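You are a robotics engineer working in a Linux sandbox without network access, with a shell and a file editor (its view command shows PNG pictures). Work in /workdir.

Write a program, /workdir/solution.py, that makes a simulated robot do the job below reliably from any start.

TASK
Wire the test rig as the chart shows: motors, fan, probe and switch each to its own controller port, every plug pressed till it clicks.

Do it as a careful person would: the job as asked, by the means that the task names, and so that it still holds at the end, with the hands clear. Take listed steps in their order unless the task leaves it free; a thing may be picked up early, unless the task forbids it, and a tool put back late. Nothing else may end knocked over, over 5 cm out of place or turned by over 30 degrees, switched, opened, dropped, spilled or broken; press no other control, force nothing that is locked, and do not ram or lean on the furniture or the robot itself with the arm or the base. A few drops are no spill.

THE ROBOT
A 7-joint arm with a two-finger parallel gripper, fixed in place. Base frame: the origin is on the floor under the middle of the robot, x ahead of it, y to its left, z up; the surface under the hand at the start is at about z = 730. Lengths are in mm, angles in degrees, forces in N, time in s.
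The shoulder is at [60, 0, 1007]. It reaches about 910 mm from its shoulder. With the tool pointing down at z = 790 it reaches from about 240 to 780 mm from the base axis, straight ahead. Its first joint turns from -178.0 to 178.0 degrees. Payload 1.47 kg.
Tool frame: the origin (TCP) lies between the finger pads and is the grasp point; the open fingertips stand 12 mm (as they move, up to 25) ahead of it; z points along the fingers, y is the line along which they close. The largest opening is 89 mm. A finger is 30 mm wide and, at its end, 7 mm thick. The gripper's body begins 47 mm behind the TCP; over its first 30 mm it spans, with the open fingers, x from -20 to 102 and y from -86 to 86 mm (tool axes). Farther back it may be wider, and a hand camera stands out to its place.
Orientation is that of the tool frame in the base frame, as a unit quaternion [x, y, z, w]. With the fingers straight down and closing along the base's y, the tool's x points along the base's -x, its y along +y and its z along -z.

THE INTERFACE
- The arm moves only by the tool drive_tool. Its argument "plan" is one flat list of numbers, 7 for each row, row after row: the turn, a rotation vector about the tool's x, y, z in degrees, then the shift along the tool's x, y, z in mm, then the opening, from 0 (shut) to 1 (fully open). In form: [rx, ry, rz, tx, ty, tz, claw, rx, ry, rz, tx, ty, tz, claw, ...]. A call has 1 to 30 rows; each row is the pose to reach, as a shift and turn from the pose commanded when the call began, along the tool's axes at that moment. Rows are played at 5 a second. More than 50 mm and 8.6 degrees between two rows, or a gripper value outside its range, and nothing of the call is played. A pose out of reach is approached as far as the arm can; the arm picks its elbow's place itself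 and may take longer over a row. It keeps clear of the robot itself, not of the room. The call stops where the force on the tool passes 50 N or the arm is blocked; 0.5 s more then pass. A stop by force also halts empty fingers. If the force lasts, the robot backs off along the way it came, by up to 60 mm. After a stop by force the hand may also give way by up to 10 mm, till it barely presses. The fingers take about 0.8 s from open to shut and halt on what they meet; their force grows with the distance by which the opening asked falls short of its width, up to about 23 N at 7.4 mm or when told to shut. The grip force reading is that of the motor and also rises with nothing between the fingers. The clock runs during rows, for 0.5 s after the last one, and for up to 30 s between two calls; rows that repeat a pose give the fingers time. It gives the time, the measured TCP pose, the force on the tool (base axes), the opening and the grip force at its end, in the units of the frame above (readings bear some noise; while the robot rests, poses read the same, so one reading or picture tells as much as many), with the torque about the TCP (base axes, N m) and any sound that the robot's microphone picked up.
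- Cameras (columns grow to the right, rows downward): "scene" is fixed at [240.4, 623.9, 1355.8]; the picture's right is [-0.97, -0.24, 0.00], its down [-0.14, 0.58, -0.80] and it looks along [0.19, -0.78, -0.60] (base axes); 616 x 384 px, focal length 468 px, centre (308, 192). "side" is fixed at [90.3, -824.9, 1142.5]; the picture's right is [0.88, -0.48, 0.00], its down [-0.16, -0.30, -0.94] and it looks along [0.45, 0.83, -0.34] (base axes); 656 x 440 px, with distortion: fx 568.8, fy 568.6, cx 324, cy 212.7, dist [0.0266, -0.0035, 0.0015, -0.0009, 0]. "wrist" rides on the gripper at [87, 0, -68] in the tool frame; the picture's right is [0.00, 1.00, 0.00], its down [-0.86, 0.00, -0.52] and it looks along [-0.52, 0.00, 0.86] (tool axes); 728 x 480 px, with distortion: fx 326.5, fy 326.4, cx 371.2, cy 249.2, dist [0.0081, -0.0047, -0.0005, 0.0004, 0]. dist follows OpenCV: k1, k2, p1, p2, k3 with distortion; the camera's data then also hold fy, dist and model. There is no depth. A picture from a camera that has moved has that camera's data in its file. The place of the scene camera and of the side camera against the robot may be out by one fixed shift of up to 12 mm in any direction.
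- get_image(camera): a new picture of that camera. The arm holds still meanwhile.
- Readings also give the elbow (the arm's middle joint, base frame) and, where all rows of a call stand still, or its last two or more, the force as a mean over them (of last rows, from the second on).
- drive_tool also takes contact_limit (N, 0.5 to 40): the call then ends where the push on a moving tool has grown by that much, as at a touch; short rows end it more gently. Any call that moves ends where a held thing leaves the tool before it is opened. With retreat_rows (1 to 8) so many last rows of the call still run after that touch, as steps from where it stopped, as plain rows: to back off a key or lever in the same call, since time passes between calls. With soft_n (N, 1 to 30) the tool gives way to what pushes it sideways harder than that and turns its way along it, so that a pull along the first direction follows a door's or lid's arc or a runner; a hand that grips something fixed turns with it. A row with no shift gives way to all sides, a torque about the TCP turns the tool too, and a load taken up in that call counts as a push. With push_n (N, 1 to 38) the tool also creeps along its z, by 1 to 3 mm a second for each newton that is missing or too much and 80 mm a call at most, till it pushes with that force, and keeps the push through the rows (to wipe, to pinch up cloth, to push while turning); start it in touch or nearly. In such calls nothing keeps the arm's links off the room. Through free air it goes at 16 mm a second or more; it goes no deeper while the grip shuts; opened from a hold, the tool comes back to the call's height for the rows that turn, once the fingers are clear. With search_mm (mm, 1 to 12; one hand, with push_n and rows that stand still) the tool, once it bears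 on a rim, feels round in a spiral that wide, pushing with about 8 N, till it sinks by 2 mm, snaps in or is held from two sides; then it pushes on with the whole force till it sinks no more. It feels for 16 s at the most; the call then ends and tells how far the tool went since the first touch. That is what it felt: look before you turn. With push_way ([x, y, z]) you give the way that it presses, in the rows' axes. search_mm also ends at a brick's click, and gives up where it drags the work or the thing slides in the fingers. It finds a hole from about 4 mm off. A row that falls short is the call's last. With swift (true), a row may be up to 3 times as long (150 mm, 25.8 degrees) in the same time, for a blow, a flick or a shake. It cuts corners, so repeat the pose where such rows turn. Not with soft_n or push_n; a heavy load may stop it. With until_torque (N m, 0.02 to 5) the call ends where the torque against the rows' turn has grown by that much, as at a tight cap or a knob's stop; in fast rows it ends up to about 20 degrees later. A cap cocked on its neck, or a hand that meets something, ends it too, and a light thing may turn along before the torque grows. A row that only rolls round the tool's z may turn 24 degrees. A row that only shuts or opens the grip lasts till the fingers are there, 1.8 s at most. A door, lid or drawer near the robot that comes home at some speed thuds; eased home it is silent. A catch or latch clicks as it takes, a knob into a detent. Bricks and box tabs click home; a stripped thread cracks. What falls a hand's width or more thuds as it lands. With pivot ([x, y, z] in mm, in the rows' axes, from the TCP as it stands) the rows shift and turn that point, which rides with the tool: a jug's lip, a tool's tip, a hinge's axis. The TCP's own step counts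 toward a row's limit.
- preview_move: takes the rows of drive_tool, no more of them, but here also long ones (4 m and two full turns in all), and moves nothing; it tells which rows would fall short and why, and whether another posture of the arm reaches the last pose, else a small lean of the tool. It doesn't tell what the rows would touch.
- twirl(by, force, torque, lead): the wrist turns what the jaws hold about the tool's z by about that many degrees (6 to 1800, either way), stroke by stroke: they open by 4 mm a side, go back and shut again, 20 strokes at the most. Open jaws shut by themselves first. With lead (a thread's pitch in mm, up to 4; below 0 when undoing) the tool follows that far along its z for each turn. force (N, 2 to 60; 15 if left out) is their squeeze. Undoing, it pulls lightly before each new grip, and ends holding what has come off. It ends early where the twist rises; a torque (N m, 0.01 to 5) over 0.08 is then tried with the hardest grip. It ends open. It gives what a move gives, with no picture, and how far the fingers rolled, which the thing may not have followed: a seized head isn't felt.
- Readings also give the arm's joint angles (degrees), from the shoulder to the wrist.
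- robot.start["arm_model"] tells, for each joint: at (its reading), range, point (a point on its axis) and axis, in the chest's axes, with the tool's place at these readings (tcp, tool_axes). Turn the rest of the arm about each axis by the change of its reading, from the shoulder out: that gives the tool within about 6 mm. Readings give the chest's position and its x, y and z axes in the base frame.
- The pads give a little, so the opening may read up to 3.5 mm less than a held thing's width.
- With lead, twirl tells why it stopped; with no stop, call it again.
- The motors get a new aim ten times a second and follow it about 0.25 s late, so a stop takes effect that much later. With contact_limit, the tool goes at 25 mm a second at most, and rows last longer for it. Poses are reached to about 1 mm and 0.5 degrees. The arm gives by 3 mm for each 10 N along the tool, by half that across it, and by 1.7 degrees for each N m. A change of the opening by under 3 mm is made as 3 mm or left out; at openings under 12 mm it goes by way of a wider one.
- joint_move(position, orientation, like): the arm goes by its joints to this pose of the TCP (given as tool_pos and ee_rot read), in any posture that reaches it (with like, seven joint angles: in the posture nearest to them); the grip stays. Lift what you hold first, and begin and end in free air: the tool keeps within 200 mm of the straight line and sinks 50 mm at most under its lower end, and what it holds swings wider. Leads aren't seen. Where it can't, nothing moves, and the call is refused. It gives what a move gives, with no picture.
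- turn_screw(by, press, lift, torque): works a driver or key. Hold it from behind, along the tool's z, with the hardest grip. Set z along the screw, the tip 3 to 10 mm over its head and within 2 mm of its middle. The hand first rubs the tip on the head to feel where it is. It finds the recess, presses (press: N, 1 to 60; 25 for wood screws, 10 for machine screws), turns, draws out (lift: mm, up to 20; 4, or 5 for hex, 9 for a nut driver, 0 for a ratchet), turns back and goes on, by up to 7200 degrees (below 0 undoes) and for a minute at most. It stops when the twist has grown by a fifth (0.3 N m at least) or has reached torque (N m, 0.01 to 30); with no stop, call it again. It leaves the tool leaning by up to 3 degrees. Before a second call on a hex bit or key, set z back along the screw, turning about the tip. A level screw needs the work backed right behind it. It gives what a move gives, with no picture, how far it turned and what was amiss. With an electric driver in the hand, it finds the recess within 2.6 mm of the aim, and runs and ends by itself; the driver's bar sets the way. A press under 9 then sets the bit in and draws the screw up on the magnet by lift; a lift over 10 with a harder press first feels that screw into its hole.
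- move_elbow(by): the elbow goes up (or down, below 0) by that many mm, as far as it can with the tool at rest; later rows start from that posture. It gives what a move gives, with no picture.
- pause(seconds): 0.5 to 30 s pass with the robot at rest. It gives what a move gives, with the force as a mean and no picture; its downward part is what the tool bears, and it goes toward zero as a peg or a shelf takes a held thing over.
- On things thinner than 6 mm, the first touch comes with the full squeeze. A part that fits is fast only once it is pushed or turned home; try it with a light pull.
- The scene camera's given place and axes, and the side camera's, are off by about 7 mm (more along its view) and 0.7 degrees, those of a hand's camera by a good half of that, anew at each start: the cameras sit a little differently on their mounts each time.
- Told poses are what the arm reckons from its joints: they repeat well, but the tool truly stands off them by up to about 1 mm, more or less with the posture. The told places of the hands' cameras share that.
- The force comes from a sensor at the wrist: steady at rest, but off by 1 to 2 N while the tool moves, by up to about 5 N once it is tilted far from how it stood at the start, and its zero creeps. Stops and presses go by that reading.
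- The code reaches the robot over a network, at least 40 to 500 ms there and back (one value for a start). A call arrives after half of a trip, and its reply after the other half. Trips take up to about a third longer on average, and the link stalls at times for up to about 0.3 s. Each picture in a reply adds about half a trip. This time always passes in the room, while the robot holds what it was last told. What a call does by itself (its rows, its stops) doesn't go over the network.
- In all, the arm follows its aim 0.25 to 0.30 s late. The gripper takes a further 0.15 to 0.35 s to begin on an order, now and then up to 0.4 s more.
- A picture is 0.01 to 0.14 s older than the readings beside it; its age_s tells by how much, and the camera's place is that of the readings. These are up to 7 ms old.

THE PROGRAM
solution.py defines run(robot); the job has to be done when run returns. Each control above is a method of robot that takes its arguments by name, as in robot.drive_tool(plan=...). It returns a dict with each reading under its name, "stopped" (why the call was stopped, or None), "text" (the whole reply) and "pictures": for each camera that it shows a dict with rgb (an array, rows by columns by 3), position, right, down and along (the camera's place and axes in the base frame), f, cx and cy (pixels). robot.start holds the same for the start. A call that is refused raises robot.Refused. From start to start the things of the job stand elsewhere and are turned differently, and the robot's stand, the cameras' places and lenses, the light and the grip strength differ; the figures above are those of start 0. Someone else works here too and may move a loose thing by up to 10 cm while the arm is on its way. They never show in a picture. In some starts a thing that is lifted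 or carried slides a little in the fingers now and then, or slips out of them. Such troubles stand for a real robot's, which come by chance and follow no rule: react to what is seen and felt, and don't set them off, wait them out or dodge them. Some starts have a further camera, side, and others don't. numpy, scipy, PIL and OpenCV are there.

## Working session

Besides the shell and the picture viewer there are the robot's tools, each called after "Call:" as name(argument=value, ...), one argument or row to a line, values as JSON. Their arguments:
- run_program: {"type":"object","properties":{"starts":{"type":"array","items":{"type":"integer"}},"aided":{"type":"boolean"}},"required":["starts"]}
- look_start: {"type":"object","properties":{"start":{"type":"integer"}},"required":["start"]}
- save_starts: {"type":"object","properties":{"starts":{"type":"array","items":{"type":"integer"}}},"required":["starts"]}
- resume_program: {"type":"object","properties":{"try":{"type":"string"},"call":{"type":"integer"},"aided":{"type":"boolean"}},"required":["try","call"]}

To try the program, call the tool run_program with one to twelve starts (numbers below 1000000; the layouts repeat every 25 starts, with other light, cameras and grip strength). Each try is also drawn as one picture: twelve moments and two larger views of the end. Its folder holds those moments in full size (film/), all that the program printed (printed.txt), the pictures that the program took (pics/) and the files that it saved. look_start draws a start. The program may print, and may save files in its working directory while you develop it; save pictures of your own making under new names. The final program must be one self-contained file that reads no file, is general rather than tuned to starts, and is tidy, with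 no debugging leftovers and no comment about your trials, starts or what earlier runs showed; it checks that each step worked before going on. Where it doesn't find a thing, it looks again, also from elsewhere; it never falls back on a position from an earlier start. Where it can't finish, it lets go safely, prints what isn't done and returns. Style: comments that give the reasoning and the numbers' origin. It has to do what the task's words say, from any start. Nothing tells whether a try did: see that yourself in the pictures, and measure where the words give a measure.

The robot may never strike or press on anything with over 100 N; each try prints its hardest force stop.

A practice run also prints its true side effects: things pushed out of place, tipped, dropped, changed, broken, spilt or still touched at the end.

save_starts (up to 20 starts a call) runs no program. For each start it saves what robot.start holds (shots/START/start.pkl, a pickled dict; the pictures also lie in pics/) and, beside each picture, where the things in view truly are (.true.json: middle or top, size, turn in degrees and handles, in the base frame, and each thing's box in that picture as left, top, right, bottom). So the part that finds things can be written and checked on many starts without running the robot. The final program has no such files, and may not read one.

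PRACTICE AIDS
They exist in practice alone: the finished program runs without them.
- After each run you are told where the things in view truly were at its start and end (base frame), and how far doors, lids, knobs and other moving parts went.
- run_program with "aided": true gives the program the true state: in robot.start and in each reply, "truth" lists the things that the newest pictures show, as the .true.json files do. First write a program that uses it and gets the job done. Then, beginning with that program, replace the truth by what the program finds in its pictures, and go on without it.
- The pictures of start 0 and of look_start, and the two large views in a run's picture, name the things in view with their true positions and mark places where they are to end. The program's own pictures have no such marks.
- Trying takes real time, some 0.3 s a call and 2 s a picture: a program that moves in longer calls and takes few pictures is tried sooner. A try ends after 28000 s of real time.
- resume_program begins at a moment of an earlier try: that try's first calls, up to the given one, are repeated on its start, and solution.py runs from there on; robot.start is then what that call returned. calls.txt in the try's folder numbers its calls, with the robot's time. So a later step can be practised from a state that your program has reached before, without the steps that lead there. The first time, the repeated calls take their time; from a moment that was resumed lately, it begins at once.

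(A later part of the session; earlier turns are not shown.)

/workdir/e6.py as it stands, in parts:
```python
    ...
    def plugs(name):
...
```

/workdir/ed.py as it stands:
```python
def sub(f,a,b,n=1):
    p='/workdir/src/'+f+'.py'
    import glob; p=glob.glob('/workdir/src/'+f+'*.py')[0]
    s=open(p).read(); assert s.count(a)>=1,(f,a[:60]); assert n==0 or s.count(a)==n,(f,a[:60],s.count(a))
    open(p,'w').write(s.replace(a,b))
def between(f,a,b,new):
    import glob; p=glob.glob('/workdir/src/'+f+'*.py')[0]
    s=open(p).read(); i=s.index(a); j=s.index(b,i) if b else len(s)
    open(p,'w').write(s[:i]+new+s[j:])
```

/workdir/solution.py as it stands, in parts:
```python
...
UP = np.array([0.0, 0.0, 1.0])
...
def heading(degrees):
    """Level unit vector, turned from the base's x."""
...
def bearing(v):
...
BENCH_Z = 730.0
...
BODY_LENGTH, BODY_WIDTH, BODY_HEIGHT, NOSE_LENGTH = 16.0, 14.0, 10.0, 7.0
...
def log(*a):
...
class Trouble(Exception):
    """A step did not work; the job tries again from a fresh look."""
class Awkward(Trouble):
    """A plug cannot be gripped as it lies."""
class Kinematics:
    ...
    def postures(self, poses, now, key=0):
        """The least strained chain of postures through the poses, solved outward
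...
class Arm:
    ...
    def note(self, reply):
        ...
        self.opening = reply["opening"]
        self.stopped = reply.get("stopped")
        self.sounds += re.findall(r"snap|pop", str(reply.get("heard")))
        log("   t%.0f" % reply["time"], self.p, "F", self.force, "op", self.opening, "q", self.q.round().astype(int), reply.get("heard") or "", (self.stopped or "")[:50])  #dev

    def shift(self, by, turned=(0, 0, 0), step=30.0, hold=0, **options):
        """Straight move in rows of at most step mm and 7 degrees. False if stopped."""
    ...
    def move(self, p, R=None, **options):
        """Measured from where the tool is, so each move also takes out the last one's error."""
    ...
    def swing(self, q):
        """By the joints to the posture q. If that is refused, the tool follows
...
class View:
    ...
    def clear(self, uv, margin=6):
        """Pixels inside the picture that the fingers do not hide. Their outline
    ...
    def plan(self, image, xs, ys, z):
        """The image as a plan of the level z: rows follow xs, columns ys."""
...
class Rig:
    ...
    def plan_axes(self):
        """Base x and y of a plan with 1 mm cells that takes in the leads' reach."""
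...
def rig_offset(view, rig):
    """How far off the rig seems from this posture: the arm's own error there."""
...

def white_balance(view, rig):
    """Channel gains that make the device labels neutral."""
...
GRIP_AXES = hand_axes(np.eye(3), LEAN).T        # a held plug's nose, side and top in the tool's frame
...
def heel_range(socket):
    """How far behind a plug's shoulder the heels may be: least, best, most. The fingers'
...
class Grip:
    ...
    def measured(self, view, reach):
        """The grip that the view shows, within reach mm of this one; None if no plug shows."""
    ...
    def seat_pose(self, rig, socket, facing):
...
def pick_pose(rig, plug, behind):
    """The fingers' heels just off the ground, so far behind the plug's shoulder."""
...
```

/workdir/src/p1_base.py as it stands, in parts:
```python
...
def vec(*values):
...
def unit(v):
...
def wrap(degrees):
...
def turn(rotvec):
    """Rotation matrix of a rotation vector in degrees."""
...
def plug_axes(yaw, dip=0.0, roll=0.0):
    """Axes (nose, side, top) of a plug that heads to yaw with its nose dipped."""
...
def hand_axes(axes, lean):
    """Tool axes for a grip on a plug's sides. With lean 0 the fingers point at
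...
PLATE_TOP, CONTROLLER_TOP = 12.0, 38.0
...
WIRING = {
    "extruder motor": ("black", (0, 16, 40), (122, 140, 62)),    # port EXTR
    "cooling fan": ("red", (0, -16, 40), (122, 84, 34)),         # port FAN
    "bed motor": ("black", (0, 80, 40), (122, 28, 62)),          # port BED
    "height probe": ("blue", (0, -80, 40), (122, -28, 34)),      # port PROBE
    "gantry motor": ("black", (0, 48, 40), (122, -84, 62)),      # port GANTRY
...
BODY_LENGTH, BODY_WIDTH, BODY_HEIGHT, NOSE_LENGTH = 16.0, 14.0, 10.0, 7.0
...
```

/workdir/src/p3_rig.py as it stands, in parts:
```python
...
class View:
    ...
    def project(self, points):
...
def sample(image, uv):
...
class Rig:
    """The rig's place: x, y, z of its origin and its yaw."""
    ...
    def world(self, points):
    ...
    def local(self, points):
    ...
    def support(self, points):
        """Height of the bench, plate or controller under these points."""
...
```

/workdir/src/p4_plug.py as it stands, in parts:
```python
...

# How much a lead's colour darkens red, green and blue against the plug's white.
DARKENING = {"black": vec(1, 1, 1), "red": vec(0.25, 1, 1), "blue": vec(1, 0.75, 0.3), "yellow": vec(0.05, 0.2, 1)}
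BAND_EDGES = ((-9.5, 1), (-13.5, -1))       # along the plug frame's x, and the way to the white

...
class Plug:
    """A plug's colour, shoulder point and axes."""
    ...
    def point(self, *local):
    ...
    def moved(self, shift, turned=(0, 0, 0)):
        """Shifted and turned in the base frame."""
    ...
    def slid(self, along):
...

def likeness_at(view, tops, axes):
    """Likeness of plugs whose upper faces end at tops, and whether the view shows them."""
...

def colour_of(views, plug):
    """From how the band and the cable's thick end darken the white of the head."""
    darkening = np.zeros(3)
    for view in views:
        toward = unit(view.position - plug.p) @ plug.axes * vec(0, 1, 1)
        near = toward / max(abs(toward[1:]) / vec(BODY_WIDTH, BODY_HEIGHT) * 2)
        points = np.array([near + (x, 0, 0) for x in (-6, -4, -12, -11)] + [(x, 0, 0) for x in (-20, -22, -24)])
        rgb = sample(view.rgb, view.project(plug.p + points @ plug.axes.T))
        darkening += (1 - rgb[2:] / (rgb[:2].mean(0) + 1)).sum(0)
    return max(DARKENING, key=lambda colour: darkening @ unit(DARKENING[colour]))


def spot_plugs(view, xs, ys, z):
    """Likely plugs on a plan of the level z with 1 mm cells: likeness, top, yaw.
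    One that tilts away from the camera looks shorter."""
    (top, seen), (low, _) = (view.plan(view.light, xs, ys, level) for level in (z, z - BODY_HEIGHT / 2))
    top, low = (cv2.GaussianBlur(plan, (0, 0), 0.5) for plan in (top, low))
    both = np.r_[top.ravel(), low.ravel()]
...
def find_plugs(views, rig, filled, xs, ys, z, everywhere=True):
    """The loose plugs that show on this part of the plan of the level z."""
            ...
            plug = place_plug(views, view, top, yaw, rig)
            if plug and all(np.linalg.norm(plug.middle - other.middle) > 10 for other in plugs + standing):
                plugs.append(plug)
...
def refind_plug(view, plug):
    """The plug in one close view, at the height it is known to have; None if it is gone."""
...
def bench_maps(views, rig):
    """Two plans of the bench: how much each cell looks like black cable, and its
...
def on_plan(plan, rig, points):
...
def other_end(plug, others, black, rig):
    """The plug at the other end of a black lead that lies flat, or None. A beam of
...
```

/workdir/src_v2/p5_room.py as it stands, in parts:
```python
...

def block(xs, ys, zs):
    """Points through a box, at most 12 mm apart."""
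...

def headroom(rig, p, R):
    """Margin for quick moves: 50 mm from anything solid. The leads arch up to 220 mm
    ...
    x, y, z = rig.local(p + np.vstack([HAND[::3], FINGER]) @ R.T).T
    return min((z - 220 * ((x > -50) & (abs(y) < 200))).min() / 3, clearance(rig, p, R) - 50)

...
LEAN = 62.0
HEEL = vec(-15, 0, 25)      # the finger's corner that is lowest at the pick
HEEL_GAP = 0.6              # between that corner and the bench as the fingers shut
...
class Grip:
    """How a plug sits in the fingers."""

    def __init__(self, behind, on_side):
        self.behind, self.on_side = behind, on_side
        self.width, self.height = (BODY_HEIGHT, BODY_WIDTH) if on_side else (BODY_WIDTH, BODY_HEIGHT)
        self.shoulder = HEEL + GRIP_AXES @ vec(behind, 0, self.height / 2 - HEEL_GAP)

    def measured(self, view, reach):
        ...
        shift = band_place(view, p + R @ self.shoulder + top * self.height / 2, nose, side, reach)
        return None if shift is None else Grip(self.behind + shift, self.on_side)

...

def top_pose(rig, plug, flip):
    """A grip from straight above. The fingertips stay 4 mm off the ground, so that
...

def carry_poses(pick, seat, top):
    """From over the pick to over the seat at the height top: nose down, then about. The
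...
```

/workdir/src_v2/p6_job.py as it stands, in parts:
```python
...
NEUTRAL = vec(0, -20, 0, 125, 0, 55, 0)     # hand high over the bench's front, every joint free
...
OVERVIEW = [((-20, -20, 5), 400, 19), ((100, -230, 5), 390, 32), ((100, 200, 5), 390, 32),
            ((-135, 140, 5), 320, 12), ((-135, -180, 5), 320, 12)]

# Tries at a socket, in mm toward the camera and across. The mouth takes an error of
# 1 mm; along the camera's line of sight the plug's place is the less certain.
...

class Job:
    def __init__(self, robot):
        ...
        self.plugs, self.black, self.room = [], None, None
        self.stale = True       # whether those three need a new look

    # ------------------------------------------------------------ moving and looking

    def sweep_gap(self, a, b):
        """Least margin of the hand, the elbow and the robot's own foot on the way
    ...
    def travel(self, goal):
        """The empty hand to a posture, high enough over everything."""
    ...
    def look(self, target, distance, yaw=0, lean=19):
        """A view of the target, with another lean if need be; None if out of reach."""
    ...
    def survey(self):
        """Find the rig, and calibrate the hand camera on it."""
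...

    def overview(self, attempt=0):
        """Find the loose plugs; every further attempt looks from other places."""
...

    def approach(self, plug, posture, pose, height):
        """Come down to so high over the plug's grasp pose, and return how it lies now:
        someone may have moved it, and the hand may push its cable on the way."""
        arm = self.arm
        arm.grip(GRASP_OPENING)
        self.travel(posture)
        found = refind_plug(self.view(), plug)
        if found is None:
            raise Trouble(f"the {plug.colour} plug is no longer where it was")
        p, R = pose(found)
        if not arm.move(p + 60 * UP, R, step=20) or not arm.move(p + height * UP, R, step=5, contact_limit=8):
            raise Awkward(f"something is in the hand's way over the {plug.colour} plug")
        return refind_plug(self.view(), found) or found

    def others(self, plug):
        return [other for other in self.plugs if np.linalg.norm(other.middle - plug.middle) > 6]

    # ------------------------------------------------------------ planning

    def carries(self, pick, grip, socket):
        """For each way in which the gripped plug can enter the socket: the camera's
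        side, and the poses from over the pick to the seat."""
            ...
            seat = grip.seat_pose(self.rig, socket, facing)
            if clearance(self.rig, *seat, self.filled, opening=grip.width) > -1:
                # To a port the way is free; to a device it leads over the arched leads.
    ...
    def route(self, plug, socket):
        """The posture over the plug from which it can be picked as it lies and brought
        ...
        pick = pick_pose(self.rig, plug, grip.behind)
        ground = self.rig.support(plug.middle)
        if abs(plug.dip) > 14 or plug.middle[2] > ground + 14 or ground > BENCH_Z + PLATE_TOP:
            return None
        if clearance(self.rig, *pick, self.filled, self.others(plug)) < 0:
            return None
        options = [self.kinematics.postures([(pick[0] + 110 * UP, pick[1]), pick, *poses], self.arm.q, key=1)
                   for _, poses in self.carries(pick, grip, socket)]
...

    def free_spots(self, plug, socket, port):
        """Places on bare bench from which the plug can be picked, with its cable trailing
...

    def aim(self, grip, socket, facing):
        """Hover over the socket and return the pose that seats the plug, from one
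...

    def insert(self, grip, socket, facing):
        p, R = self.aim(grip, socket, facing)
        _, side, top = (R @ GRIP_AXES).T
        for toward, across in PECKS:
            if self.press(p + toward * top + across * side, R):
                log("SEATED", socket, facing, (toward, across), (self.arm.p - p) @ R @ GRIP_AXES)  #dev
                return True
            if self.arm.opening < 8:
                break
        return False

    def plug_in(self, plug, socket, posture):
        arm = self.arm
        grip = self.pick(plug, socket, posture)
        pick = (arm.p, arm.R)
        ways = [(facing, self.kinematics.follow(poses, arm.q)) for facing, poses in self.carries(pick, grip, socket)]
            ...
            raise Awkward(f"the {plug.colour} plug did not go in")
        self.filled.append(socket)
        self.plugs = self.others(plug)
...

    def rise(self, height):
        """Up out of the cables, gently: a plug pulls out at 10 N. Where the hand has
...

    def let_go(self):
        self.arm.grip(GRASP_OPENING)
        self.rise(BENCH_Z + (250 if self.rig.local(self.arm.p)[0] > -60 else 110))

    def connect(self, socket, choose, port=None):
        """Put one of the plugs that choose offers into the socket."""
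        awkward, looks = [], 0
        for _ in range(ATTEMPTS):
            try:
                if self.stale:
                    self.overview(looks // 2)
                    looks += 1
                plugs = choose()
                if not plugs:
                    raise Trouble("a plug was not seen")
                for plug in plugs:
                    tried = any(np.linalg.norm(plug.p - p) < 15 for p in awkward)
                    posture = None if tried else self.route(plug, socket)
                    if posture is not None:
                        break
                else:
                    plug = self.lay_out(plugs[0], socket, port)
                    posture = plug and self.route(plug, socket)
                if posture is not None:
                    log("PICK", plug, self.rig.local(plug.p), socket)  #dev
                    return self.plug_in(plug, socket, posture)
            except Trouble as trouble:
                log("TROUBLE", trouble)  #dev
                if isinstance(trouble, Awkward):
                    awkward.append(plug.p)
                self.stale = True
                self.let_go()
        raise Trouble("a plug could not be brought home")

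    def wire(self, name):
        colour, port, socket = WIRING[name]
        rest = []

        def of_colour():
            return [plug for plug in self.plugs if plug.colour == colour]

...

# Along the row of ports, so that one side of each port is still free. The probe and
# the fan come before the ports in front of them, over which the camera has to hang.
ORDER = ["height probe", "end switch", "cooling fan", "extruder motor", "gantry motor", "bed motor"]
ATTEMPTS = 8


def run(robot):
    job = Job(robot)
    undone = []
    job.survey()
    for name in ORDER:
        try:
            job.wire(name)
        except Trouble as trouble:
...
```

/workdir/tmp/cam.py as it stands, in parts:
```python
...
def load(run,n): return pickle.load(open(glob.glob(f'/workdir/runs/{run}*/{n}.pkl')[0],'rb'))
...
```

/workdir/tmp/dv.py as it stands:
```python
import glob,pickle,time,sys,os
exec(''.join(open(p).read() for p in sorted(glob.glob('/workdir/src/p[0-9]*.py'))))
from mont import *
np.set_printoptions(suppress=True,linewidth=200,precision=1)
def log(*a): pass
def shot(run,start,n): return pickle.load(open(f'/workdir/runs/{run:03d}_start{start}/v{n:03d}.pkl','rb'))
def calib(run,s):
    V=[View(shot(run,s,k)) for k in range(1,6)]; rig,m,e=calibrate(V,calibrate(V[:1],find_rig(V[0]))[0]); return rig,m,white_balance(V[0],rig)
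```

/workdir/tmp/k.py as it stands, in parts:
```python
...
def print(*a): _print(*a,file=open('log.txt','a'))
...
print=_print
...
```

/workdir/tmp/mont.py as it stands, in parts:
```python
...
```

```bash
cd /workdir; cat > x.py <<'E'
from ed import *
between('p4',"# How much a lead's colour darkens",'BAND_EDGES','''# The leads' red, green and blue as shares of their plugs' white.
COLOURS = {"black": (0.13, 0.12, 0.11), "red": (0.72, 0.17, 0.14), "blue": (0.2, 0.36, 0.7), "yellow": (0.94, 0.81, 0.18)}
''')
between('p4','def colour_of(','def spot_plugs','''def colour_of(views, plug):
    """Blur mixes the band with the white head and the cable with the ground, so what
    counts is the way in which each of them differs from its surroundings."""
    fits = np.zeros(len(COLOURS))
    for view in views:
        toward = unit((view.position - plug.p) @ plug.axes * vec(0, 1, 1))
        near = toward / max(abs(toward[1:]) / vec(BODY_WIDTH, BODY_HEIGHT) * 2)
        points = [near + (x, 0, 0) for x in (-6, -4, -12, -11)]
        points += [np.cross((aside, 0, 0), toward) + (x, 0, 0) for aside in (0, -8, 8) for x in (-20, -22, -24)]
        rgb = sample(view.rgb, view.project(plug.p + np.array(points) @ plug.axes.T))
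        rgb = rgb / (rgb[:2].mean(0) + 1)
        for seen, around in ((rgb[2:4].mean(0), np.ones(3)), (rgb[4:7].mean(0), np.median(rgb[7:], 0))):
            fits += [unit(colour - around) @ (seen - around) for colour in COLOURS.values()]
    return list(COLOURS)[fits.argmax()]


''')
between('p5','def block(','def headroom','''def block(xs, ys, zs, spacing=12):
    """Points through a box, at most so far apart."""
    spans = [np.linspace(a, b, int(np.ceil((b - a) / spacing)) + 1) for a, b in (xs, ys, zs)]
    return np.stack(np.meshgrid(*spans), -1).reshape(-1, 3)


# The hand without its fingers, measured in the room cameras' pictures.
HAND = np.vstack([
    block((-20, 20), (-65, 65), (-93, -47)),        # linkage and body
    block((-59, -36), (-18, 18), (-135, -93)),      # box under the hand
    block((78, 113), (-14, 14), (-90, -64)),        # camera
    block((-42, 42), (-42, 42), (-260, -136))])     # wrist
TIPS = 25.0     # the nearly shut fingers end so far ahead of the TCP
FINGER = block((-15, 15), (0, 7), (-47, TIPS))
GRASP_OPENING = 30.0        # leaves 8 mm beside a plug


def obstacles(rig, standing=(), lying=()):
    """Boxes in the rig's frame: x from, x to, y from, y to, top. standing are the
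    sockets that hold a plug, lying are loose plugs."""
    boxes = [(-50, 180, -172, 172, PLATE_TOP), (-33, 19, -100, 100, CONTROLLER_TOP), (104, 180, -162, 162, 32),
             (-20, 6, -118, 118, 19),                                    # the controller's ears
             (-400, 400, 345, 900, 45), (-400, 400, -900, -470, 45)]     # other people's things
    boxes += [(104, 165, sy - 21, sy + 21, 54) for _, _, (_, sy, sz) in WIRING.values() if sz > 54]     # motors
    boxes += [(sx - 5, sx + 5, sy - 7, sy + 7, sz + 22) for sx, sy, sz in standing]
    return boxes + [(x - 8, x + 8, y - 8, y + 8, z + 5) for x, y, z in (rig.local(plug.point(-5, 0, 0)) for plug in lying)]


def height_over(rig, points, boxes, margin=3):
    """How high the points are over what is under them or within the margin beside them."""
    x, y, z = np.moveaxis(rig.local(points), -1, 0)
    floor = np.zeros(x.shape)
    for x0, x1, y0, y1, top in boxes:
        floor = np.maximum(floor, top * ((x > x0 - margin) & (x < x1 + margin) & (y > y0 - margin) & (y < y1 + margin)))
    return z - floor


def clearance(rig, p, R, boxes, opening=GRASP_OPENING, margin=3):
    """Least gap between the hand and the things under it, or the chart."""
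    finger = FINGER + vec(0, opening / 2, 0)
    points = p + np.vstack([HAND, finger, finger * vec(1, -1, 1)]) @ R.T
    x, y, z = rig.local(points).T
    # The chart leans back from a foot 200 mm behind the ports; askew, its ends come nearer.
    chart = 200 - 0.2 * np.minimum(abs(y), 280) + 0.35 * z - x
    return min(height_over(rig, points, boxes, margin).min(), np.where((abs(y) < 290) & (z < 330), chart, np.inf).min())


''')
sub('p5','clearance(rig, p, R) - 50','clearance(rig, p, R, obstacles(rig)) - 50')
sub('p5','HEEL = vec(-15, 0, 25)      #','HEEL = vec(-15, 0, TIPS)    #')
sub('p5','''    """How a plug sits in the fingers."""

    def __init__(self, behind, on_side):
        self.behind, self.on_side = behind, on_side
''','''    """How a plug sits in the fingers: the heels are so far behind its shoulder, and by gap
    over the face that it lay on."""

    def __init__(self, behind, on_side, gap=HEEL_GAP):
        self.behind, self.on_side, self.gap = behind, on_side, gap
''')
sub('p5','self.height / 2 - HEEL_GAP)','self.height / 2 - gap)')
sub('p5','Grip(self.behind + shift, self.on_side)','Grip(self.behind + shift, self.on_side, self.gap)')
between('p5','def top_pose(','def carry_poses','''def lift_of(rig, plug):
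    """How far its cable holds the part that the fingers take off the ground."""
    return plug.point(-12, 0, 0)[2] - rig.support(plug.middle) - (BODY_WIDTH if plug.on_side else BODY_HEIGHT) / 2


class Pinch:
    """A grip from above, so far along a plug from its middle: on its body where there
    is room beside that, else on its nose or on the cable behind it."""

    def __init__(self, p, R, opening, along):
        self.p, self.R, self.opening, self.along = p, R, opening, along

    def flipped(self):
        return Pinch(self.p, self.R @ turn([0, 0, 180]), self.opening, self.along)


def pinches(rig, plug, boxes, scatter):
    """The pinches that fit around a plug, best first. scatter stirs up their order."""
    stations = np.arange(-50, 15.0, 2)
    on_cable, on_body = np.maximum(0, -14 - stations), abs(stations) <= BODY_LENGTH / 2
    across = (BODY_WIDTH * abs(plug.axes[2, 2]) + BODY_HEIGHT * abs(plug.axes[2, 1])) / 2
    # Behind its thick end the cable may bend away or sag, down to the ground.
    half = np.select([on_body, stations > 0], [max(across, 5), 6], 2.5 + 0.22 * on_cable)
    line = plug.middle + np.outer(stations, plug.axes[:, 0])
    line[:, 2] = np.maximum(line[:, 2] - 0.3 * on_cable, rig.support(line) + 1.75)
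    along, aside = np.mgrid[-36:19:3, -6:7:2].reshape(2, -1)
    by_body = abs(along) <= 15
    noise, options = np.random.default_rng(int(100 * scatter)), []
    for tilt, skew, opening in product({0, np.clip(plug.dip, -20, 40) * (abs(plug.dip) > 8)}, (0, -20, 20), (30, 24, 18, 13)):
        R = hand_axes(plug_axes(plug.yaw + skew, tilt), 0)
        tips = plug.middle + np.outer(along, plug.axes[:, 0]) + np.outer(aside, R[:, 1])
        # On the body the tips stay 4 mm off the ground, so that other cables pass under them.
        tips[:, 2] = np.where(by_body, np.maximum(tips[:, 2] - 6, rig.support(plug.middle) + 3.8), tips[:, 2] - 14)
        swept = tips[:, None] + block((-15, 15), (-opening / 2 - 7, opening / 2 + 7), (0, 0), 6) @ R.T
        tight, roomy = (np.minimum(height_over(rig, swept, boxes, margin).min(1), 0) for margin in (1.5, 4))
        tips[:, 2] -= tight
        x, y, z = np.moveaxis((line - tips[:, None]) @ R, -1, 0)
        gap = np.where(abs(x) < 17, opening / 2 - abs(y) - half, np.inf).min(1)
        # How deep the best held 6 mm of the lead lie between the pads.
        bite = np.sort(np.where(abs(x) < 14, 3 * on_body - z, -np.inf), 1)[:, -3]
        merit = (np.minimum(bite, 4) + np.minimum(gap, 5) + 3 * by_body + 2 * (roomy > tight - 1)
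                 - 0.06 * abs(along) - 0.05 * abs(skew) - 0.08 * abs(tilt - plug.dip) - 0.1 * abs(aside))
        merit += scatter * noise.normal(size=len(merit))
        options += [(merit[k], Pinch(tips[k] - TIPS * R[:, 2], R, opening, along[k]))
                    for k in np.flatnonzero((bite > 1.2) & (gap > 1))]
    return [pinch for _, pinch in sorted(options, key=lambda option: -option[0])]


''')
E
python x.py; cd tmp; cat > t22.py <<'E'
from dv import *
rig=Rig(500,0,730,0)
cases="""38 -194 9 -36 13 33;-54 186 4 85 3 -1;7 185 4 -150 0 1;-100 213 8 146 21 5;-61 196 5 157 2 -75;-78 137 5 101 2 0;-61 148 5 78 1 -1;-31 -195 5 132 3 0;-31 -181 10 -138 22 -56;0 187 5 -133 0 0;-56 -183 10 -134 15 -62;118 -195 6 -45 15 3;-47 48 16 57 1 -1;-12 -47 48 -51 1 -63;7 -64 44 -34 0 7;-8 -184 13 -120 14 46;5 -183 12 -117 12 31;-20 -74 40 -100 -9 15;104 -183 8 -39 17 14;-4 185 10 123 14 0;-150 0 5 90 0 0;-150 0 60 90 55 0;0 179.5 5 180 0 0;0 181 5 -170 0 0;50 0 17 30 0 0;27 20 17 90 0 0"""
B=obstacles(rig,[(0,-80,40)])
for c in cases.split(';'):
    x,y,z,yaw,d,r=map(float,c.split())
    plug=Plug('black',rig.world((x,y,z)),plug_axes(yaw,d,r)).slid(8)
    t=time.time();P=pinches(rig,plug,B,0);t=time.time()-t
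    if not P: print(c,'NONE');continue
    p=P[0]; q=Plug(None,p.p,p.R)
    print(c.ljust(26),len(P),'along',p.along,'op',p.opening,'skew',round(wrap(q.yaw-yaw)),'tilt',round(q.dip),'tips',round(p.p[2]+25*p.R[2,2]-730,1),'aside',round((p.p+25*p.R[:,2]-plug.middle)@plug_axes(yaw)[:,1],1),'clear',[round(clearance(rig,a.p,a.R,B,a.opening,1.4),1) for a in (p,p.flipped())],round(t,2))
E
python t22.py
```

```text
38 -194 9 -36 13 33        198 along 15 op 30 skew 0 tilt 13 tips 3.8 aside 0.0 clear [np.float64(0.4), np.float64(0.4)] 0.09
-54 186 4 85 3 -1          102 along 9 op 30 skew 0 tilt 0 tips 3.8 aside -0.0 clear [np.float64(3.8), np.float64(3.8)] 0.04
7 185 4 -150 0 1           26 along -36 op 30 skew 0 tilt 0 tips 0.0 aside -0.0 clear [np.float64(0.0), np.float64(0.0)] 0.04
-100 213 8 146 21 5        605 along 0 op 30 skew 0 tilt 21 tips 5.4 aside 0.0 clear [np.float64(0.0), np.float64(0.0)] 0.09
-61 196 5 157 2 -75        184 along 0 op 24 skew 0 tilt 0 tips 3.8 aside 0.0 clear [np.float64(3.8), np.float64(3.8)] 0.05
-78 137 5 101 2 0          214 along 0 op 24 skew 0 tilt 0 tips 3.8 aside 0.0 clear [np.float64(3.8), np.float64(3.8)] 0.03
-61 148 5 78 1 -1 NONE
-31 -195 5 132 3 0         136 along -9 op 24 skew 0 tilt 0 tips 3.8 aside -0.0 clear [np.float64(3.8), np.float64(3.8)] 0.03
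-31 -181 10 -138 22 -56    299 along -9 op 30 skew 0 tilt 0 tips 12.0 aside 0.0 clear [np.float64(0.0), np.float64(0.0)] 0.06
0 187 5 -133 0 0           74 along -15 op 24 skew 0 tilt 0 tips 3.8 aside -0.0 clear [np.float64(3.8), np.float64(3.8)] 0.03
-56 -183 10 -134 15 -62    542 along -3 op 30 skew 0 tilt 15 tips 9.7 aside 2.0 clear [np.float64(5.8), np.float64(5.8)] 0.07
118 -195 6 -45 15 3        208 along 9 op 24 skew 0 tilt 0 tips 3.8 aside -0.0 clear [np.float64(-35.7), np.float64(3.8)] 0.06
-47 48 16 57 1 -1          30 along -24 op 30 skew 0 tilt 0 tips 12.0 aside 2.0 clear [np.float64(0.0), np.float64(0.0)] 0.04
-12 -47 48 -51 1 -63       203 along 0 op 30 skew 0 tilt 0 tips 42.0 aside 0.0 clear [np.float64(4.0), np.float64(4.0)] 0.03
7 -64 44 -34 0 7           49 along -24 op 30 skew 0 tilt 0 tips 38.0 aside -0.0 clear [np.float64(0.0), np.float64(0.0)] 0.03
-8 -184 13 -120 14 46      469 along 3 op 30 skew 0 tilt 14 tips 11.3 aside -0.0 clear [np.float64(0.5), np.float64(0.5)] 0.07
5 -183 12 -117 12 31       395 along 0 op 30 skew 0 tilt 12 tips 11.4 aside 2.0 clear [np.float64(0.4), np.float64(0.4)] 0.07
-20 -74 40 -100 -9 15      45 along -27 op 30 skew 0 tilt 0 tips 38.0 aside -0.0 clear [np.float64(0.0), np.float64(0.0)] 0.05
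104 -183 8 -39 17 14       17 along 18 op 24 skew -20 tilt 17 tips 4.4 aside -3.8 clear [np.float64(-17.4), np.float64(-6.1)] 0.06
-4 185 10 123 14 0         451 along 12 op 30 skew -20 tilt 14 tips 3.8 aside -1.9 clear [np.float64(0.2), np.float64(0.2)] 0.06
-150 0 5 90 0 0            296 along 0 op 30 skew 0 tilt 0 tips 3.8 aside 0.0 clear [np.float64(3.8), np.float64(3.8)] 0.03
-150 0 60 90 55 0          792 along 0 op 30 skew 0 tilt 40 tips 54.0 aside 0.0 clear [np.float64(44.4), np.float64(44.4)] 0.06
0 179.5 5 180 0 0 NONE
0 181 5 -170 0 0 NONE
50 0 17 30 0 0             222 along 0 op 30 skew 0 tilt 0 tips 15.8 aside 0.0 clear [np.float64(3.8), np.float64(3.8)] 0.03
27 20 17 90 0 0 NONE
```

```bash
cd /workdir; cat runs/01[67]_start*/log.txt | grep -oE "stopped.*" | sed -E 's/[0-9]+/N/g' | sort | uniq -c; cat > x.py <<'E'
from ed import *
between('p6','# Tries at a socket','class Job:','''# For a plug that those do not show: nearer views, row by row.
SEARCH = [((x, y, 5), 330 if x > -100 and abs(y) < 250 else 270, 19)
          for x, way in ((-190, 1), (-60, -1), (90, 1)) for y in (-300, -130, 40, 210)[::way]]


''')
between('p6','    def overview(self','    def approach(','''    def overview(self, misses=0):
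        """Find the loose plugs. Each time that one was missed, look harder and from other places."""
        rig = self.rig
        self.arm.grip(0)
        aside = 45 * heading(137 * misses) * (misses > 1)
        views = [self.look(rig.world(target) + aside, distance, rig.yaw, lean)
                 for target, distance, lean in (SEARCH if misses else OVERVIEW)]
        views = [view for view in views if view]
        if self.arm.sounds.count("pop") > self.pops:
            self.filled = [socket for socket in self.filled if not any(mouth_shows(view, rig, socket) for view in views)]
        self.pops = self.arm.sounds.count("pop")
        xs, ys = rig.plan_axes()
        level = BENCH_Z + BODY_HEIGHT + 30 * (misses % 3 == 2)
        self.plugs = find_plugs(views, rig, self.filled, xs[:-110], ys, level, everywhere=misses > 0)
        self.black, self.room = bench_maps(views, rig)
        self.stale = False
        log("SEEN", misses, "".join(sorted(plug.colour[2] for plug in self.plugs)), len(self.filled))  #dev
        for plug in self.plugs: log("  plug", plug, self.rig.local(plug.middle), plug.views)  #dev

    def inspect(self, plug):
        """The plug as three near views show it; the hand keeps above the cables."""
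        self.arm.grip(0)
        yaw, distance = bearing(plug.p) / 2, 250 if self.rig.support(plug.middle) == BENCH_Z else 320
        views = [self.look(plug.middle + plug_axes(yaw) @ aside, distance, yaw) for aside in ((-45, 55, 0), (-45, -55, 0), (35, 0, 0))]
        xs, ys = (c + np.arange(-130, 130.0) for c in plug.p[:2])
        near = find_plugs([view for view in views if view], self.rig, self.filled, xs, ys, plug.p[2] + BODY_HEIGHT / 2)
        others = self.others(plug)
        near = [found for found in near if found.colour == plug.colour and not is_among(found, others)]
        if not near:
            raise Trouble(f"the {plug.colour} plug does not show from near")
        found = min(near, key=lambda found: np.linalg.norm(found.middle - plug.middle))
        log("  INSPECT", found, self.rig.local(found.middle), found.views, "moved", found.middle - plug.middle)  #dev
        self.plugs = others + [found]
        return found

''')
between('p6','    def approach(','    # ------------------------------------------------------------ planning','''    def approach(self, plug, posture, pose, height):
        """Come down to so high over the plug's grasp pose, and return how it lies now:
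        someone may have moved it, and the hand may push its cable on the way."""
        arm = self.arm
        arm.grip(GRASP_OPENING)
        self.travel(posture)
        found = refind_plug(self.view(), plug)
        if found is None:
            raise Trouble(f"the {plug.colour} plug is no longer where it was")
        p, R = pose(found)
        if not arm.move(p + 60 * UP, R, step=20, contact_limit=8) or not arm.move(p + height * UP, R, step=5, contact_limit=8):
            raise Awkward(f"something is in the hand's way over the {plug.colour} plug")
        return refind_plug(self.view(), found) or found

    def others(self, plug):
        return [other for other in self.plugs if not is_among(other, [plug])]

    def boxes(self, plug):
        return obstacles(self.rig, self.filled, self.others(plug))

''')
sub('p6','clearance(self.rig, *seat, self.filled, opening=grip.width)','clearance(self.rig, *seat, obstacles(self.rig, self.filled), grip.width)')
sub('p6','''        ground = self.rig.support(plug.middle)
        if abs(plug.dip) > 14 or plug.middle[2] > ground + 14 or ground > BENCH_Z + PLATE_TOP:
            return None
        if clearance(self.rig, *pick, self.filled, self.others(plug)) < 0:
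            return None
''','''        flat = -9 < plug.dip < 20 and lift_of(self.rig, plug) < 5.5 and self.rig.support(plug.middle) <= BENCH_Z + PLATE_TOP
        if not flat or clearance(self.rig, *pick, self.boxes(plug)) < 0:
            return None
''')
between('p6','    def free_spots(','    def aim(','''    def free_spots(self, plug, socket, anchor):
        """Places on bare bench from which the plug can be picked, with its cable trailing
        straight back: to the anchor, if its other end is plugged in."""
        rig, options = self.rig, []
        behind = rig.world(anchor) if anchor else plug.point(-200, 0, 0)
        empty = [port[1] for _, port, _ in WIRING.values() if port not in self.filled]
        for x, y in np.mgrid[-230:-69:20, -350:276:25].reshape(2, -1).T:
            p = rig.world((x, y, BODY_HEIGHT / 2))
            reach, way = np.hypot(*(p - behind)[:2]), np.linalg.norm(p - plug.p)
            if way < 30 or not ((250 < reach < 345) if anchor else (200 < reach < 450)):
                continue
            # A place that has been tried is not tried again soon.
            cost = sum(max(0, 3 - np.linalg.norm(p - tried) / 30) for tried in self.spots)
            if anchor:
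                # The cable keeps the bend that it gets at the port, so it should not lean over empty ones.
                cost += abs(reach - 315) / 40 + way / 500 + any((port - anchor[1]) * (y - anchor[1]) > 0 for port in empty)
            else:
                cost += way / 150
            for bend in range(-45, 46, 15):
                spot = Plug(plug.colour, p, plug_axes(bearing(p - behind) + bend))
                room = min(on_plan(self.room, rig, np.array([spot.point(-5, 0, 0), spot.point(-22, 0, 0)])))
                # The wrist bends most for a plug that heads toward the robot.
                strain = 1.5 * np.cos(np.radians(spot.yaw - bearing(p))) ** 2
                options.append((cost + abs(bend) / 25 + max(0, 28 - room) / 4 + strain, spot))
        options.sort(key=lambda option: option[0])
        return (spot for _, spot in options[:120] if self.route(spot, socket) is not None)

    def pinches(self, plug, scatter):
        """The best pinch that leaves the hand room, for the camera at the nose and at the cable."""
        boxes = self.boxes(plug)
        options = pinches(self.rig, plug, boxes, scatter)[:150]
        ways = (options, map(Pinch.flipped, options))
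        return [pinch for way in ways for pinch in islice(
            (pinch for pinch in way if clearance(self.rig, pinch.p, pinch.R, boxes, pinch.opening, 1) > -0.5), 1)]

    def lay_poses(self, plug, pinch, spot, anchor):
        """From over the pinch out to the front of the rig, on to over the spot, as far
        out as the lead reaches, and down."""
        x, y, _ = self.rig.local(pinch.p)
        high = max(pinch.p[2] + 25, BENCH_Z + (120 if x > -70 else 80))
        out, end = self.rig.world((min(x, -100), y, 0)), spot.middle + pinch.along * spot.axes[:, 0]
        yaw = bearing(pinch.R[:, 0])
        about = wrap(spot.yaw + 180 * (abs(wrap(yaw - plug.yaw)) > 90) - yaw)
        far = end
        if anchor:
            behind = self.rig.world(anchor)
            far = behind + (TAUT + pinch.along) * heading(bearing(end - behind))
        stations = [(out + (end - out) * k / 3, high, (k + 1) / 4) for k in range(4)]
        stations += [(far, BENCH_Z + 80, 1), (end, BENCH_Z + TIPS, 1)]
        return ([(vec(*pinch.p[:2], z), pinch.R) for z in (pinch.p[2] + 110, pinch.p[2], high)]
                + [(vec(*p[:2], z), hand_axes(plug_axes(yaw + about * turned), 0)) for p, z, turned in stations])

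    # ------------------------------------------------------------ laying a plug out

    def lay_plan(self, plug, options, socket, anchor):
        """The best spot that one of these pinches can bring the plug to: the spot, the
        pinch and its postures."""
        for spot in islice(self.free_spots(plug, socket, anchor), 15):
            plans = [(*self.kinematics.postures(self.lay_poses(plug, pinch, spot, anchor), self.arm.q, key=1), pinch) for pinch in options]
            chain, _, pinch = min(plans, key=lambda plan: plan[1])
            if chain:
                self.spots.append(spot.p)
                return spot, pinch, chain
        raise Trouble(f"found no way to lay the {plug.colour} plug out")

    def lead(self, pose, posture):
        """Straight on with a lead in the fingers, feeling for a snag."""
        arm = self.arm
        arm.move(*pose, step=15, contact_limit=5)
        if arm.touched:
            raise Trouble("a lead has snagged")
        if abs(arm.q - posture).max() > 40 or np.linalg.norm(arm.p - pose[0]) > 10:
            arm.swing(posture)

    def lay_out(self, plug, socket, anchor, scatter):
        """Take the plug from above, lay it where it can be picked, and return about how it lies."""
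        arm = self.arm
        options = self.pinches(plug, scatter)
        if not options:
            return self.draw_off(plug)
        spot, planned, chain = self.lay_plan(plug, options, socket, anchor)
        log("LAY", plug, self.rig.local(plug.middle), "along", planned.along, "op", planned.opening, "->", round(spot.yaw), self.rig.local(spot.middle))  #dev

        def pinch_at(found):
            if np.linalg.norm(found.p - plug.p) < 1.5:
                return planned
            for pinch in self.pinches(found, scatter):
                if pinch.R[:, 0] @ planned.R[:, 0] > 0:
                    return pinch
            raise Awkward(f"the {plug.colour} plug has moved out of the fingers' way")

        self.plugs = self.others(plug)
        found = self.approach(plug, chain[0], lambda found: (pinch_at(found).p, pinch_at(found).R), 35)
        pinch = pinch_at(found)
        arm.grip(pinch.opening)
        arm.move(pinch.p + 18 * UP, pinch.R, step=6, contact_limit=6, hold=1)
        arm.move(pinch.p - UP, pinch.R, step=2, contact_limit=3)
        arm.grip(0)
        log("  pinched along", pinch.along, "op", pinch.opening, "high %.1f" % (arm.p - pinch.p)[2], "width", arm.opening)  #dev
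        if not holding(arm) or arm.opening > 19:
            raise Awkward(f"the fingers missed the {plug.colour} plug")
        *way, far, place = self.lay_poses(found, pinch, spot, anchor)[2:]
        for pose, posture in zip(way, chain[2:]):
            self.lead(pose, posture)
        if anchor:
            # The leads keep their bends and spring back into them, unless pulled straight.
            arm.move(*far, step=3, contact_limit=2.5)
            log("  pulled", round(np.hypot(*(arm.p - self.rig.world(anchor))[:2]) - pinch.along), arm.force)  #dev
        if not holding(arm):
            raise Trouble(f"the {plug.colour} plug slipped from the fingers")
        arm.move(place[0] + 25 * UP, place[1], step=12, contact_limit=6)
        arm.move(place[0] + UP, place[1], step=3, contact_limit=3)
        arm.grip(GRASP_OPENING)
        arm.shift(110 * UP, step=20)
        return spot

    def draw_off(self, plug):
        """No finger fits between the plug and a wall: the shut fingers press on it and draw it away."""
        arm, boxes = self.arm, self.boxes(plug)
        top = plug.middle + (BODY_WIDTH if plug.on_side else BODY_HEIGHT) / 2 * UP
        for side, flip, offset in product((90, -90), (0, 180), (11, 15)):
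            away, R = heading(plug.yaw + side), hand_axes(plug_axes(plug.yaw + side + flip), 0)
            p = top + offset * away + TIPS * UP
            if all(clearance(self.rig, p + way * away, R, boxes, 0, 1.5) > 0 for way in (0, 12, 25)):
                chain = self.kinematics.postures([(p + 110 * UP, R), (p, R)], arm.q)[0]
                if chain:
                    log("DRAW", plug, self.rig.local(plug.middle), side, offset)  #dev
                    arm.grip(0)
                    self.travel(chain[0])
                    if arm.move(p + 12 * UP, R, step=15, contact_limit=6):
                        arm.move(p - 4 * UP, R, step=2, contact_limit=3)
                        arm.shift(25 * away, step=3, push_n=4)
                    self.rise(p[2] + 110)
                    self.plugs = self.others(plug)
                    return plug.moved(20 * away)
        raise Trouble(f"the fingers cannot get at the {plug.colour} plug")

    # ------------------------------------------------------------ plugging in

    def pick(self, plug, socket, posture):
        """Grip the plug so that it can go into the socket."""
        arm, (least, best, most) = self.arm, heel_range(socket)
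        plug = self.approach(plug, posture, lambda found: pick_pose(self.rig, found, best), 18)
        p, R = pick_pose(self.rig, plug, best)
        high = lift_of(self.rig, plug) if lift_of(self.rig, plug) > 1.5 and abs(plug.dip) > 6 else 0
        for _ in range(5):
            if arm.p[2] > p[2] + 8:
                arm.move(p + 6 * UP, R, step=5, contact_limit=6)
            arm.move(p - 4 * UP, R, step=1.5, contact_limit=3)
            ground = arm.p[2]
            if ground > p[2] + 1.5:
                raise Awkward(f"something lies under the fingers beside the {plug.colour} plug")
            arm.shift((HEEL_GAP + high) * UP)
            arm.grip(0)
            # A plug that its cable tilts is gripped higher and then bedded flat on the ground.
            free = arm.force[2]
            for _ in range(4):
                if high and arm.p[2] > ground + HEEL_GAP and arm.force[2] < free + 6:
                    arm.shift(-1.5 * UP, hold=1)
            on_side = arm.opening < (BODY_WIDTH + BODY_HEIGHT) / 2
            grip = Grip(best, on_side, max(HEEL_GAP, arm.p[2] - ground) if high else HEEL_GAP)
            log("  grip early %.1f high %.1f gap %.1f open %.1f" % (ground - p[2], high, grip.gap, arm.opening))  #dev
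            if abs(arm.opening - grip.width) < 0.8:
                grip = grip.measured(self.view(), 12)
                if grip is None:
                    raise Awkward(f"the {plug.colour} plug does not show between the fingers")
                if least < grip.behind < most:
                    return grip
                p = vec(*arm.p[:2], p[2]) + (grip.behind - best) * heading(plug.yaw)
            elif BODY_HEIGHT < arm.opening < 18.5 and high < 4:
                high = max(3, high + 1)     # the pads have caught it by two edges
            else:
                raise Awkward(f"the fingers did not shut on the {plug.colour} plug's sides")
            arm.grip(BODY_WIDTH + 10)
            arm.move(p + 2 * UP, R, step=4, hold=1)
        raise Awkward(f"got no good grip on the {plug.colour} plug")

''')
between('p6','    def aim(','    def plug_in(','''    def insert(self, grip, socket, facing):
        """Hover over the socket and take the seat's place from one picture of it and
        the plug, so that the arm's and the camera's errors cancel. True if the plug clicked."""
        arm = self.arm
        p, R = grip.seat_pose(self.rig, socket, facing)
        arm.move(p + 45 * UP, R, step=12, contact_limit=8)
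        arm.move(p + (NOSE_LENGTH + 7) * UP, R, step=5, contact_limit=8)
        view = self.view()
        grip = grip.measured(view, 6) or grip
        if arm.p[2] > p[2] + NOSE_LENGTH + 15 or grip.behind < heel_range(socket)[0] - 1.5:
            return False        # the way is blocked, or the plug has slid back between the fingers
        p, R = grip.seat_pose(self.rig, socket, facing)
        return Insertion(arm, p + rig_offset(view, self.rig), R).run()

''')
between('p6','''        self.filled.append(socket)''','    def rise(','''        log("SEATED", socket, facing)  #dev
        self.filled.append(socket)
        self.stale = True
        arm.grip(grip.width + 10)
        self.rise(BENCH_Z + 250)

''')
between('p6','    def let_go(',None,'''    def let_go(self):
        """Set down whatever the fingers hold, and get clear."""
        arm = self.arm
        if holding(arm):
            gap = clearance(self.rig, arm.p, arm.R, obstacles(self.rig, self.filled), arm.opening)
            if gap > 8:
                arm.shift((4 - gap) * UP, step=10, contact_limit=3)
        if holding(arm) or arm.claw > 0:
            arm.grip(min(GRASP_OPENING, arm.opening + 10))
        self.rise(BENCH_Z + (250 if self.rig.local(arm.p)[0] > -60 else 130))

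    # ------------------------------------------------------------ lead by lead

    def connect(self, socket, choose, anchor):
        """Put one of the plugs that choose offers into the socket. anchor is the socket
        that holds the lead's other end, or None."""
        plug, failed, misses, self.spots = None, [], 0, []

        def failures(plug):
            return sum(np.linalg.norm(plug.p - p) < 15 for p in failed)

        for _ in range(ATTEMPTS):
            if self.arm.time > 2300: break  #dev
            try:
                if plug is None:
                    if self.stale:
                        self.overview(misses)
                    plug = min(choose(misses), key=lambda plug: (failures(plug), self.route(plug, socket) is None), default=None)
                    if plug is None:
                        raise Trouble("a plug was not seen")
                plug = self.inspect(plug)
                posture = None if failures(plug) else self.route(plug, socket)
                if posture is not None:
                    log("PICK", plug, self.rig.local(plug.middle), socket)  #dev
                    return self.plug_in(plug, socket, posture)
                plug = self.lay_out(plug, socket, anchor, 0.7 * max(0, failures(plug) - 1) + 0.3 * (failures(plug) > 0))
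            except Trouble as trouble:
                log("TROUBLE", trouble)  #dev
                failed += [plug.p] if plug else []
                # An awkward plug is still about where it was; after anything else, look afresh.
                if not isinstance(trouble, Awkward) or failures(plug) > 3:
                    plug, self.stale, misses = None, True, misses + 1
                self.let_go()
        raise Trouble("a plug could not be brought home")

    def loose(self, colour):
        return [plug for plug in self.plugs if plug.colour == colour]

    def ends_in(self, name):
        return sum(socket in self.filled for socket in WIRING[name][1:])

    def black_leads(self):
        """The pairs of loose black plugs that share a cable, and the plugs left over."""
        pairs, odd = [], self.loose("black")
        for partner in (lambda plug: other_end(plug, odd, self.black, self.rig), lambda plug: twin_of(plug, odd)):
            for plug in list(odd):
                other = plug in odd and partner(plug)
                if other:
                    pairs.append([plug, other])
                    odd = [left for left in odd if left not in (plug, other)]
        return pairs, odd

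    def on_rig(self, plugs):
        return any(self.rig.support(plug.middle) > BENCH_Z for plug in plugs)

    def wire(self, name):
        colour, port, socket = WIRING[name]
        # Leads of this colour, besides this one, that lie loose.
        alike = sum(WIRING[other][0] == colour and not self.ends_in(other) for other in WIRING if other != name)

        def first_end(misses):
            plugs = self.loose(colour)
            if alike:
                pairs, odd = self.black_leads()
                pairs += [odd] if odd and len(pairs) == alike else []
                # The leads in front go before the coiled ones beside the rig, which need the room.
                plugs = min(pairs, default=[], key=lambda pair: (
                    not self.on_rig(pair), self.rig.local(pair[0].p)[0] > -80, self.rig.local(pair[0].p)[1]))
            self.rest = [plug for plug in self.loose(colour) if plug not in plugs]
            # The end farther from the port goes first, so the other one is dragged least.
            return sorted(plugs, key=lambda plug: -np.linalg.norm(plug.p - self.rig.world(port)))

        def second_end(misses):
            """The plugs of the other black leads are those that have not moved, or that pair up."""
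            plugs = [plug for plug in self.loose(colour) if not (alike and is_among(plug, self.rest))]
            if len(self.loose(colour)) - len(plugs) < 2 * alike:
                pairs, odd = self.black_leads()
                plugs = [plug for plug in plugs if plug in odd and (len(pairs) == alike or misses)]
            return plugs

        if not self.ends_in(name):
            self.connect(port, first_end, None)
        anchor, free = (port, socket) if port in self.filled else (socket, port)
        self.connect(free, second_end, anchor)

    def work(self):
        """Wire lead after lead, and give each that fails a second turn."""
        turns = dict.fromkeys(ORDER, 0)
        while True:
            if self.stale:
                self.overview(misses=int(self.arm.sounds.count("pop") > self.pops))
            # With two black leads half wired, their loose ends could not be told apart.
            begun = [WIRING[name][0] for name in ORDER if self.ends_in(name) == 1]
            due = [name for name in ORDER if turns[name] < 2 and self.ends_in(name) == (WIRING[name][0] in begun)]
            if not due:
                return
            # A lead that has been dragged onto the rig is in the others' way.
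            name = min(due, key=lambda name: (turns[name], -self.ends_in(name), not self.on_rig(self.loose(WIRING[name][0]))))
            turns[name] += 1
            log("WIRE", name, round(self.arm.time))  #dev
            try:
                self.wire(name)
            except Trouble as trouble:
                print(f"{name}: {trouble}.")


def run(robot):
    job = Job(robot)
    try:
        job.survey()
        job.work()
        job.travel(NEUTRAL)
    except Trouble as trouble:
        print(f"Stopped: {trouble}.")
    for name in ORDER:
        if job.ends_in(name) < 2:
            print(f"Not wired: {name}.")
    print(len(job.filled), "".join(s[0] for s in job.arm.sounds), "loose", len(job.plugs))  #dev
''')
sub('p6','''class Job:''','''# Along the row of ports, so that one side of each port is still free. The probe and
# the fan come before the ports in front of them, over which the camera has to hang.
ORDER = ["height probe", "end switch", "cooling fan", "extruder motor", "gantry motor", "bed motor"]
ATTEMPTS = 10       # steps and tries for one plug
TAUT = 393.0        # from a socket to the middle of the lead's other plug; 400 pulls with 1 N


def holding(arm):
    """Whether the shut fingers have something between them; a cable reads 2 to 3 mm."""
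    return arm.claw == 0 and arm.opening > 1


class Job:''')
sub('p6','''        self.stale = True       # whether those three need a new look
''','''        self.stale = True       # whether those three need a new look
        self.rest = []          # black plugs that are not of the lead in hand
        self.spots = []         # where the plug in hand has been laid so far
        self.pops = 0           # pulled-out plugs that have been looked for
''')
sub('p2','''        self.stopped = reply.get("stopped")
''','''        self.stopped = reply.get("stopped")
        self.touched = "force" in (self.stopped or "")
        self.time = reply["time"]  #dev
''')
sub('p4','''def likeness_at(''','''def is_among(plug, others):
    return any(np.linalg.norm(plug.middle - other.middle) < 10 for other in others)


def likeness_at(''')
sub('p4','if plug and all(np.linalg.norm(plug.middle - other.middle) > 10 for other in plugs + standing):','if plug and not is_among(plug, plugs + standing):')
open('src/p4_plug.py','a').write('''

def twin_of(plug, others):
    """A lead that is folded in two has its plugs side by side, about 45 mm apart."""
    return next((other for other in others if other is not plug and np.linalg.norm(other.p - plug.p) < 65
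                 and abs(wrap(other.yaw - plug.yaw)) < 20), None)
''')
sub('p3','def white_balance(','''def mouth_shows(view, rig, socket):
    """Whether the socket is seen empty: dark all over its middle, and white before and behind."""
    uv = view.project(rig.world(socket + np.array([[(x, y, 0) for y in (-2, 0, 2)] for x in (-1.5, 0, 1.5, -5.8, 5.8)])))
    light = sample(view.light, uv)
    return view.clear(uv).all() and light[3:].min() - light[:3].max() > 0.5


def white_balance(''')
open('src/p55_insert.py','w').write('''

# ---------------------------------------------------------------- into a socket

# Tries at a socket, in mm toward the camera and across. The mouth takes an error of
# 1 mm; along the camera's line of sight the plug's place is the less certain.
PECKS = [(0, 0), (-1.5, 0), (1.5, 0), (-3, 0), (0, 1.3), (0, -1.3), (3, 0), (-4.5, 0),
         (-1.5, 1.3), (-1.5, -1.3), (1.5, 1.3), (1.5, -1.3), (4.5, 0), (-6, 0)]
ON_RIM = (0, 3.2)
TOUCH, PUSH = 5.0, 23.0     # N; a plug clicks at about 14 and slides in the fingers at about 22


class Insertion:
    """Feeling a held plug into its socket. A hard push on the rim would turn it in the
    fingers, so it first touches lightly: the mouth lets it 1.2 mm deeper than the rim."""

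    def __init__(self, arm, seat, R):
        self.arm, self.seat, self.R = arm, seat, R
        self.heard = len(arm.sounds)
        self.line, self.rest = seat, arm.force[2]

    def clicked(self):
        return self.arm.sounds[self.heard:][-1:] == ["snap"]

    def depth(self):
        """Of the nose under the rim."""
        return NOSE_LENGTH - (self.arm.p[2] - self.seat[2])

    def beside(self, toward, across):
        _, side, top = (self.R @ GRIP_AXES).T
        return self.seat + toward * top + across * side

    def back_off(self, depth):
        for _ in range(4):
            if self.depth() > depth + 0.8 and not self.clicked():
                self.arm.move(vec(*self.line[:2], self.arm.p[2] + self.depth() - depth), self.R, step=3)

    def sink(self, force, step):
        """Down till the push is that hard. The tool is steered back onto the line at
        every step, because the arm drifts sideways under load."""
        arm = self.arm
        for _ in range(14):
            if self.clicked() or arm.force[2] - self.rest > force or self.depth() > NOSE_LENGTH + 3:
                break
            arm.move(vec(*(self.line + 0.3 * (arm.p - self.line))[:2], arm.p[2] - step), self.R, hold=1)
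            log("   press", (arm.p - self.line)[:2], "depth %.1f push %.1f" % (self.depth(), arm.force[2] - self.rest), arm.sounds[self.heard:])  #dev
        return self.depth()

    def touch(self, offset, start):
        """The depth at which the nose bears on something, so far beside the seat."""
        self.back_off(start)
        self.line = self.beside(*offset)
        for _ in range(3):
            if not self.clicked():
                self.arm.move(self.line + (NOSE_LENGTH - start) * UP, self.R, hold=1)
            if np.linalg.norm((self.arm.p - self.line)[:2]) < 0.5:
                break
        depth = self.sink(TOUCH, 1.5)
        log("  touch", offset, "depth %.1f push %.1f" % (depth, self.arm.force[2] - self.rest))  #dev
        return depth

    def wipe(self, way):
        """A cable lies on the mouth: the nose pushes it off, just over the rim."""
        log("  WIPE", way)  #dev
        self.back_off(-8)
        for offset, height, step in ((way, 8, 5), (way, 1, 2), (-way, 1, 3), (-way, 8, 5)):
            self.line = self.beside(*offset)
            self.arm.move(self.line + (NOSE_LENGTH + height) * UP, self.R, step=step, contact_limit=3)

    def run(self):
        """True if the plug clicked."""
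        wipes, rim, pushes = [vec(-11, 0), vec(0, 9)], None, 0
        for offset in PECKS:
            while rim is None:
                rim = self.touch(ON_RIM, -4.5 if pushes == 0 else -2)
                if rim < -2 and wipes:
                    self.wipe(wipes.pop(0))
                    rim = None
            if not -2 < rim < 3.5 or self.arm.opening < 8 or self.clicked():
                break       # the plug does not sit in the fingers as it did
            if self.touch(offset, rim - 2) > rim + 0.6:
                self.sink(PUSH, 2)
                rim, pushes = None, pushes + 1
            if self.clicked() or pushes == 3:
                break
        self.back_off(-3)
        log("  insertion", self.clicked(), offset, pushes)  #dev
        return self.clicked()
''')
E
python x.py; mv src/p55_insert.py src/p6_insert.py; mv src/p6_job.py src/p7_job.py; python build.py; python -m pyflakes solution.py 2>&1 | head
```

```text
    153 stopped in row N: the force on the tool changed by
      3 stopped in row N: the force on the tool passed its
1643 lines
python3.13: No module named pyflakes
```

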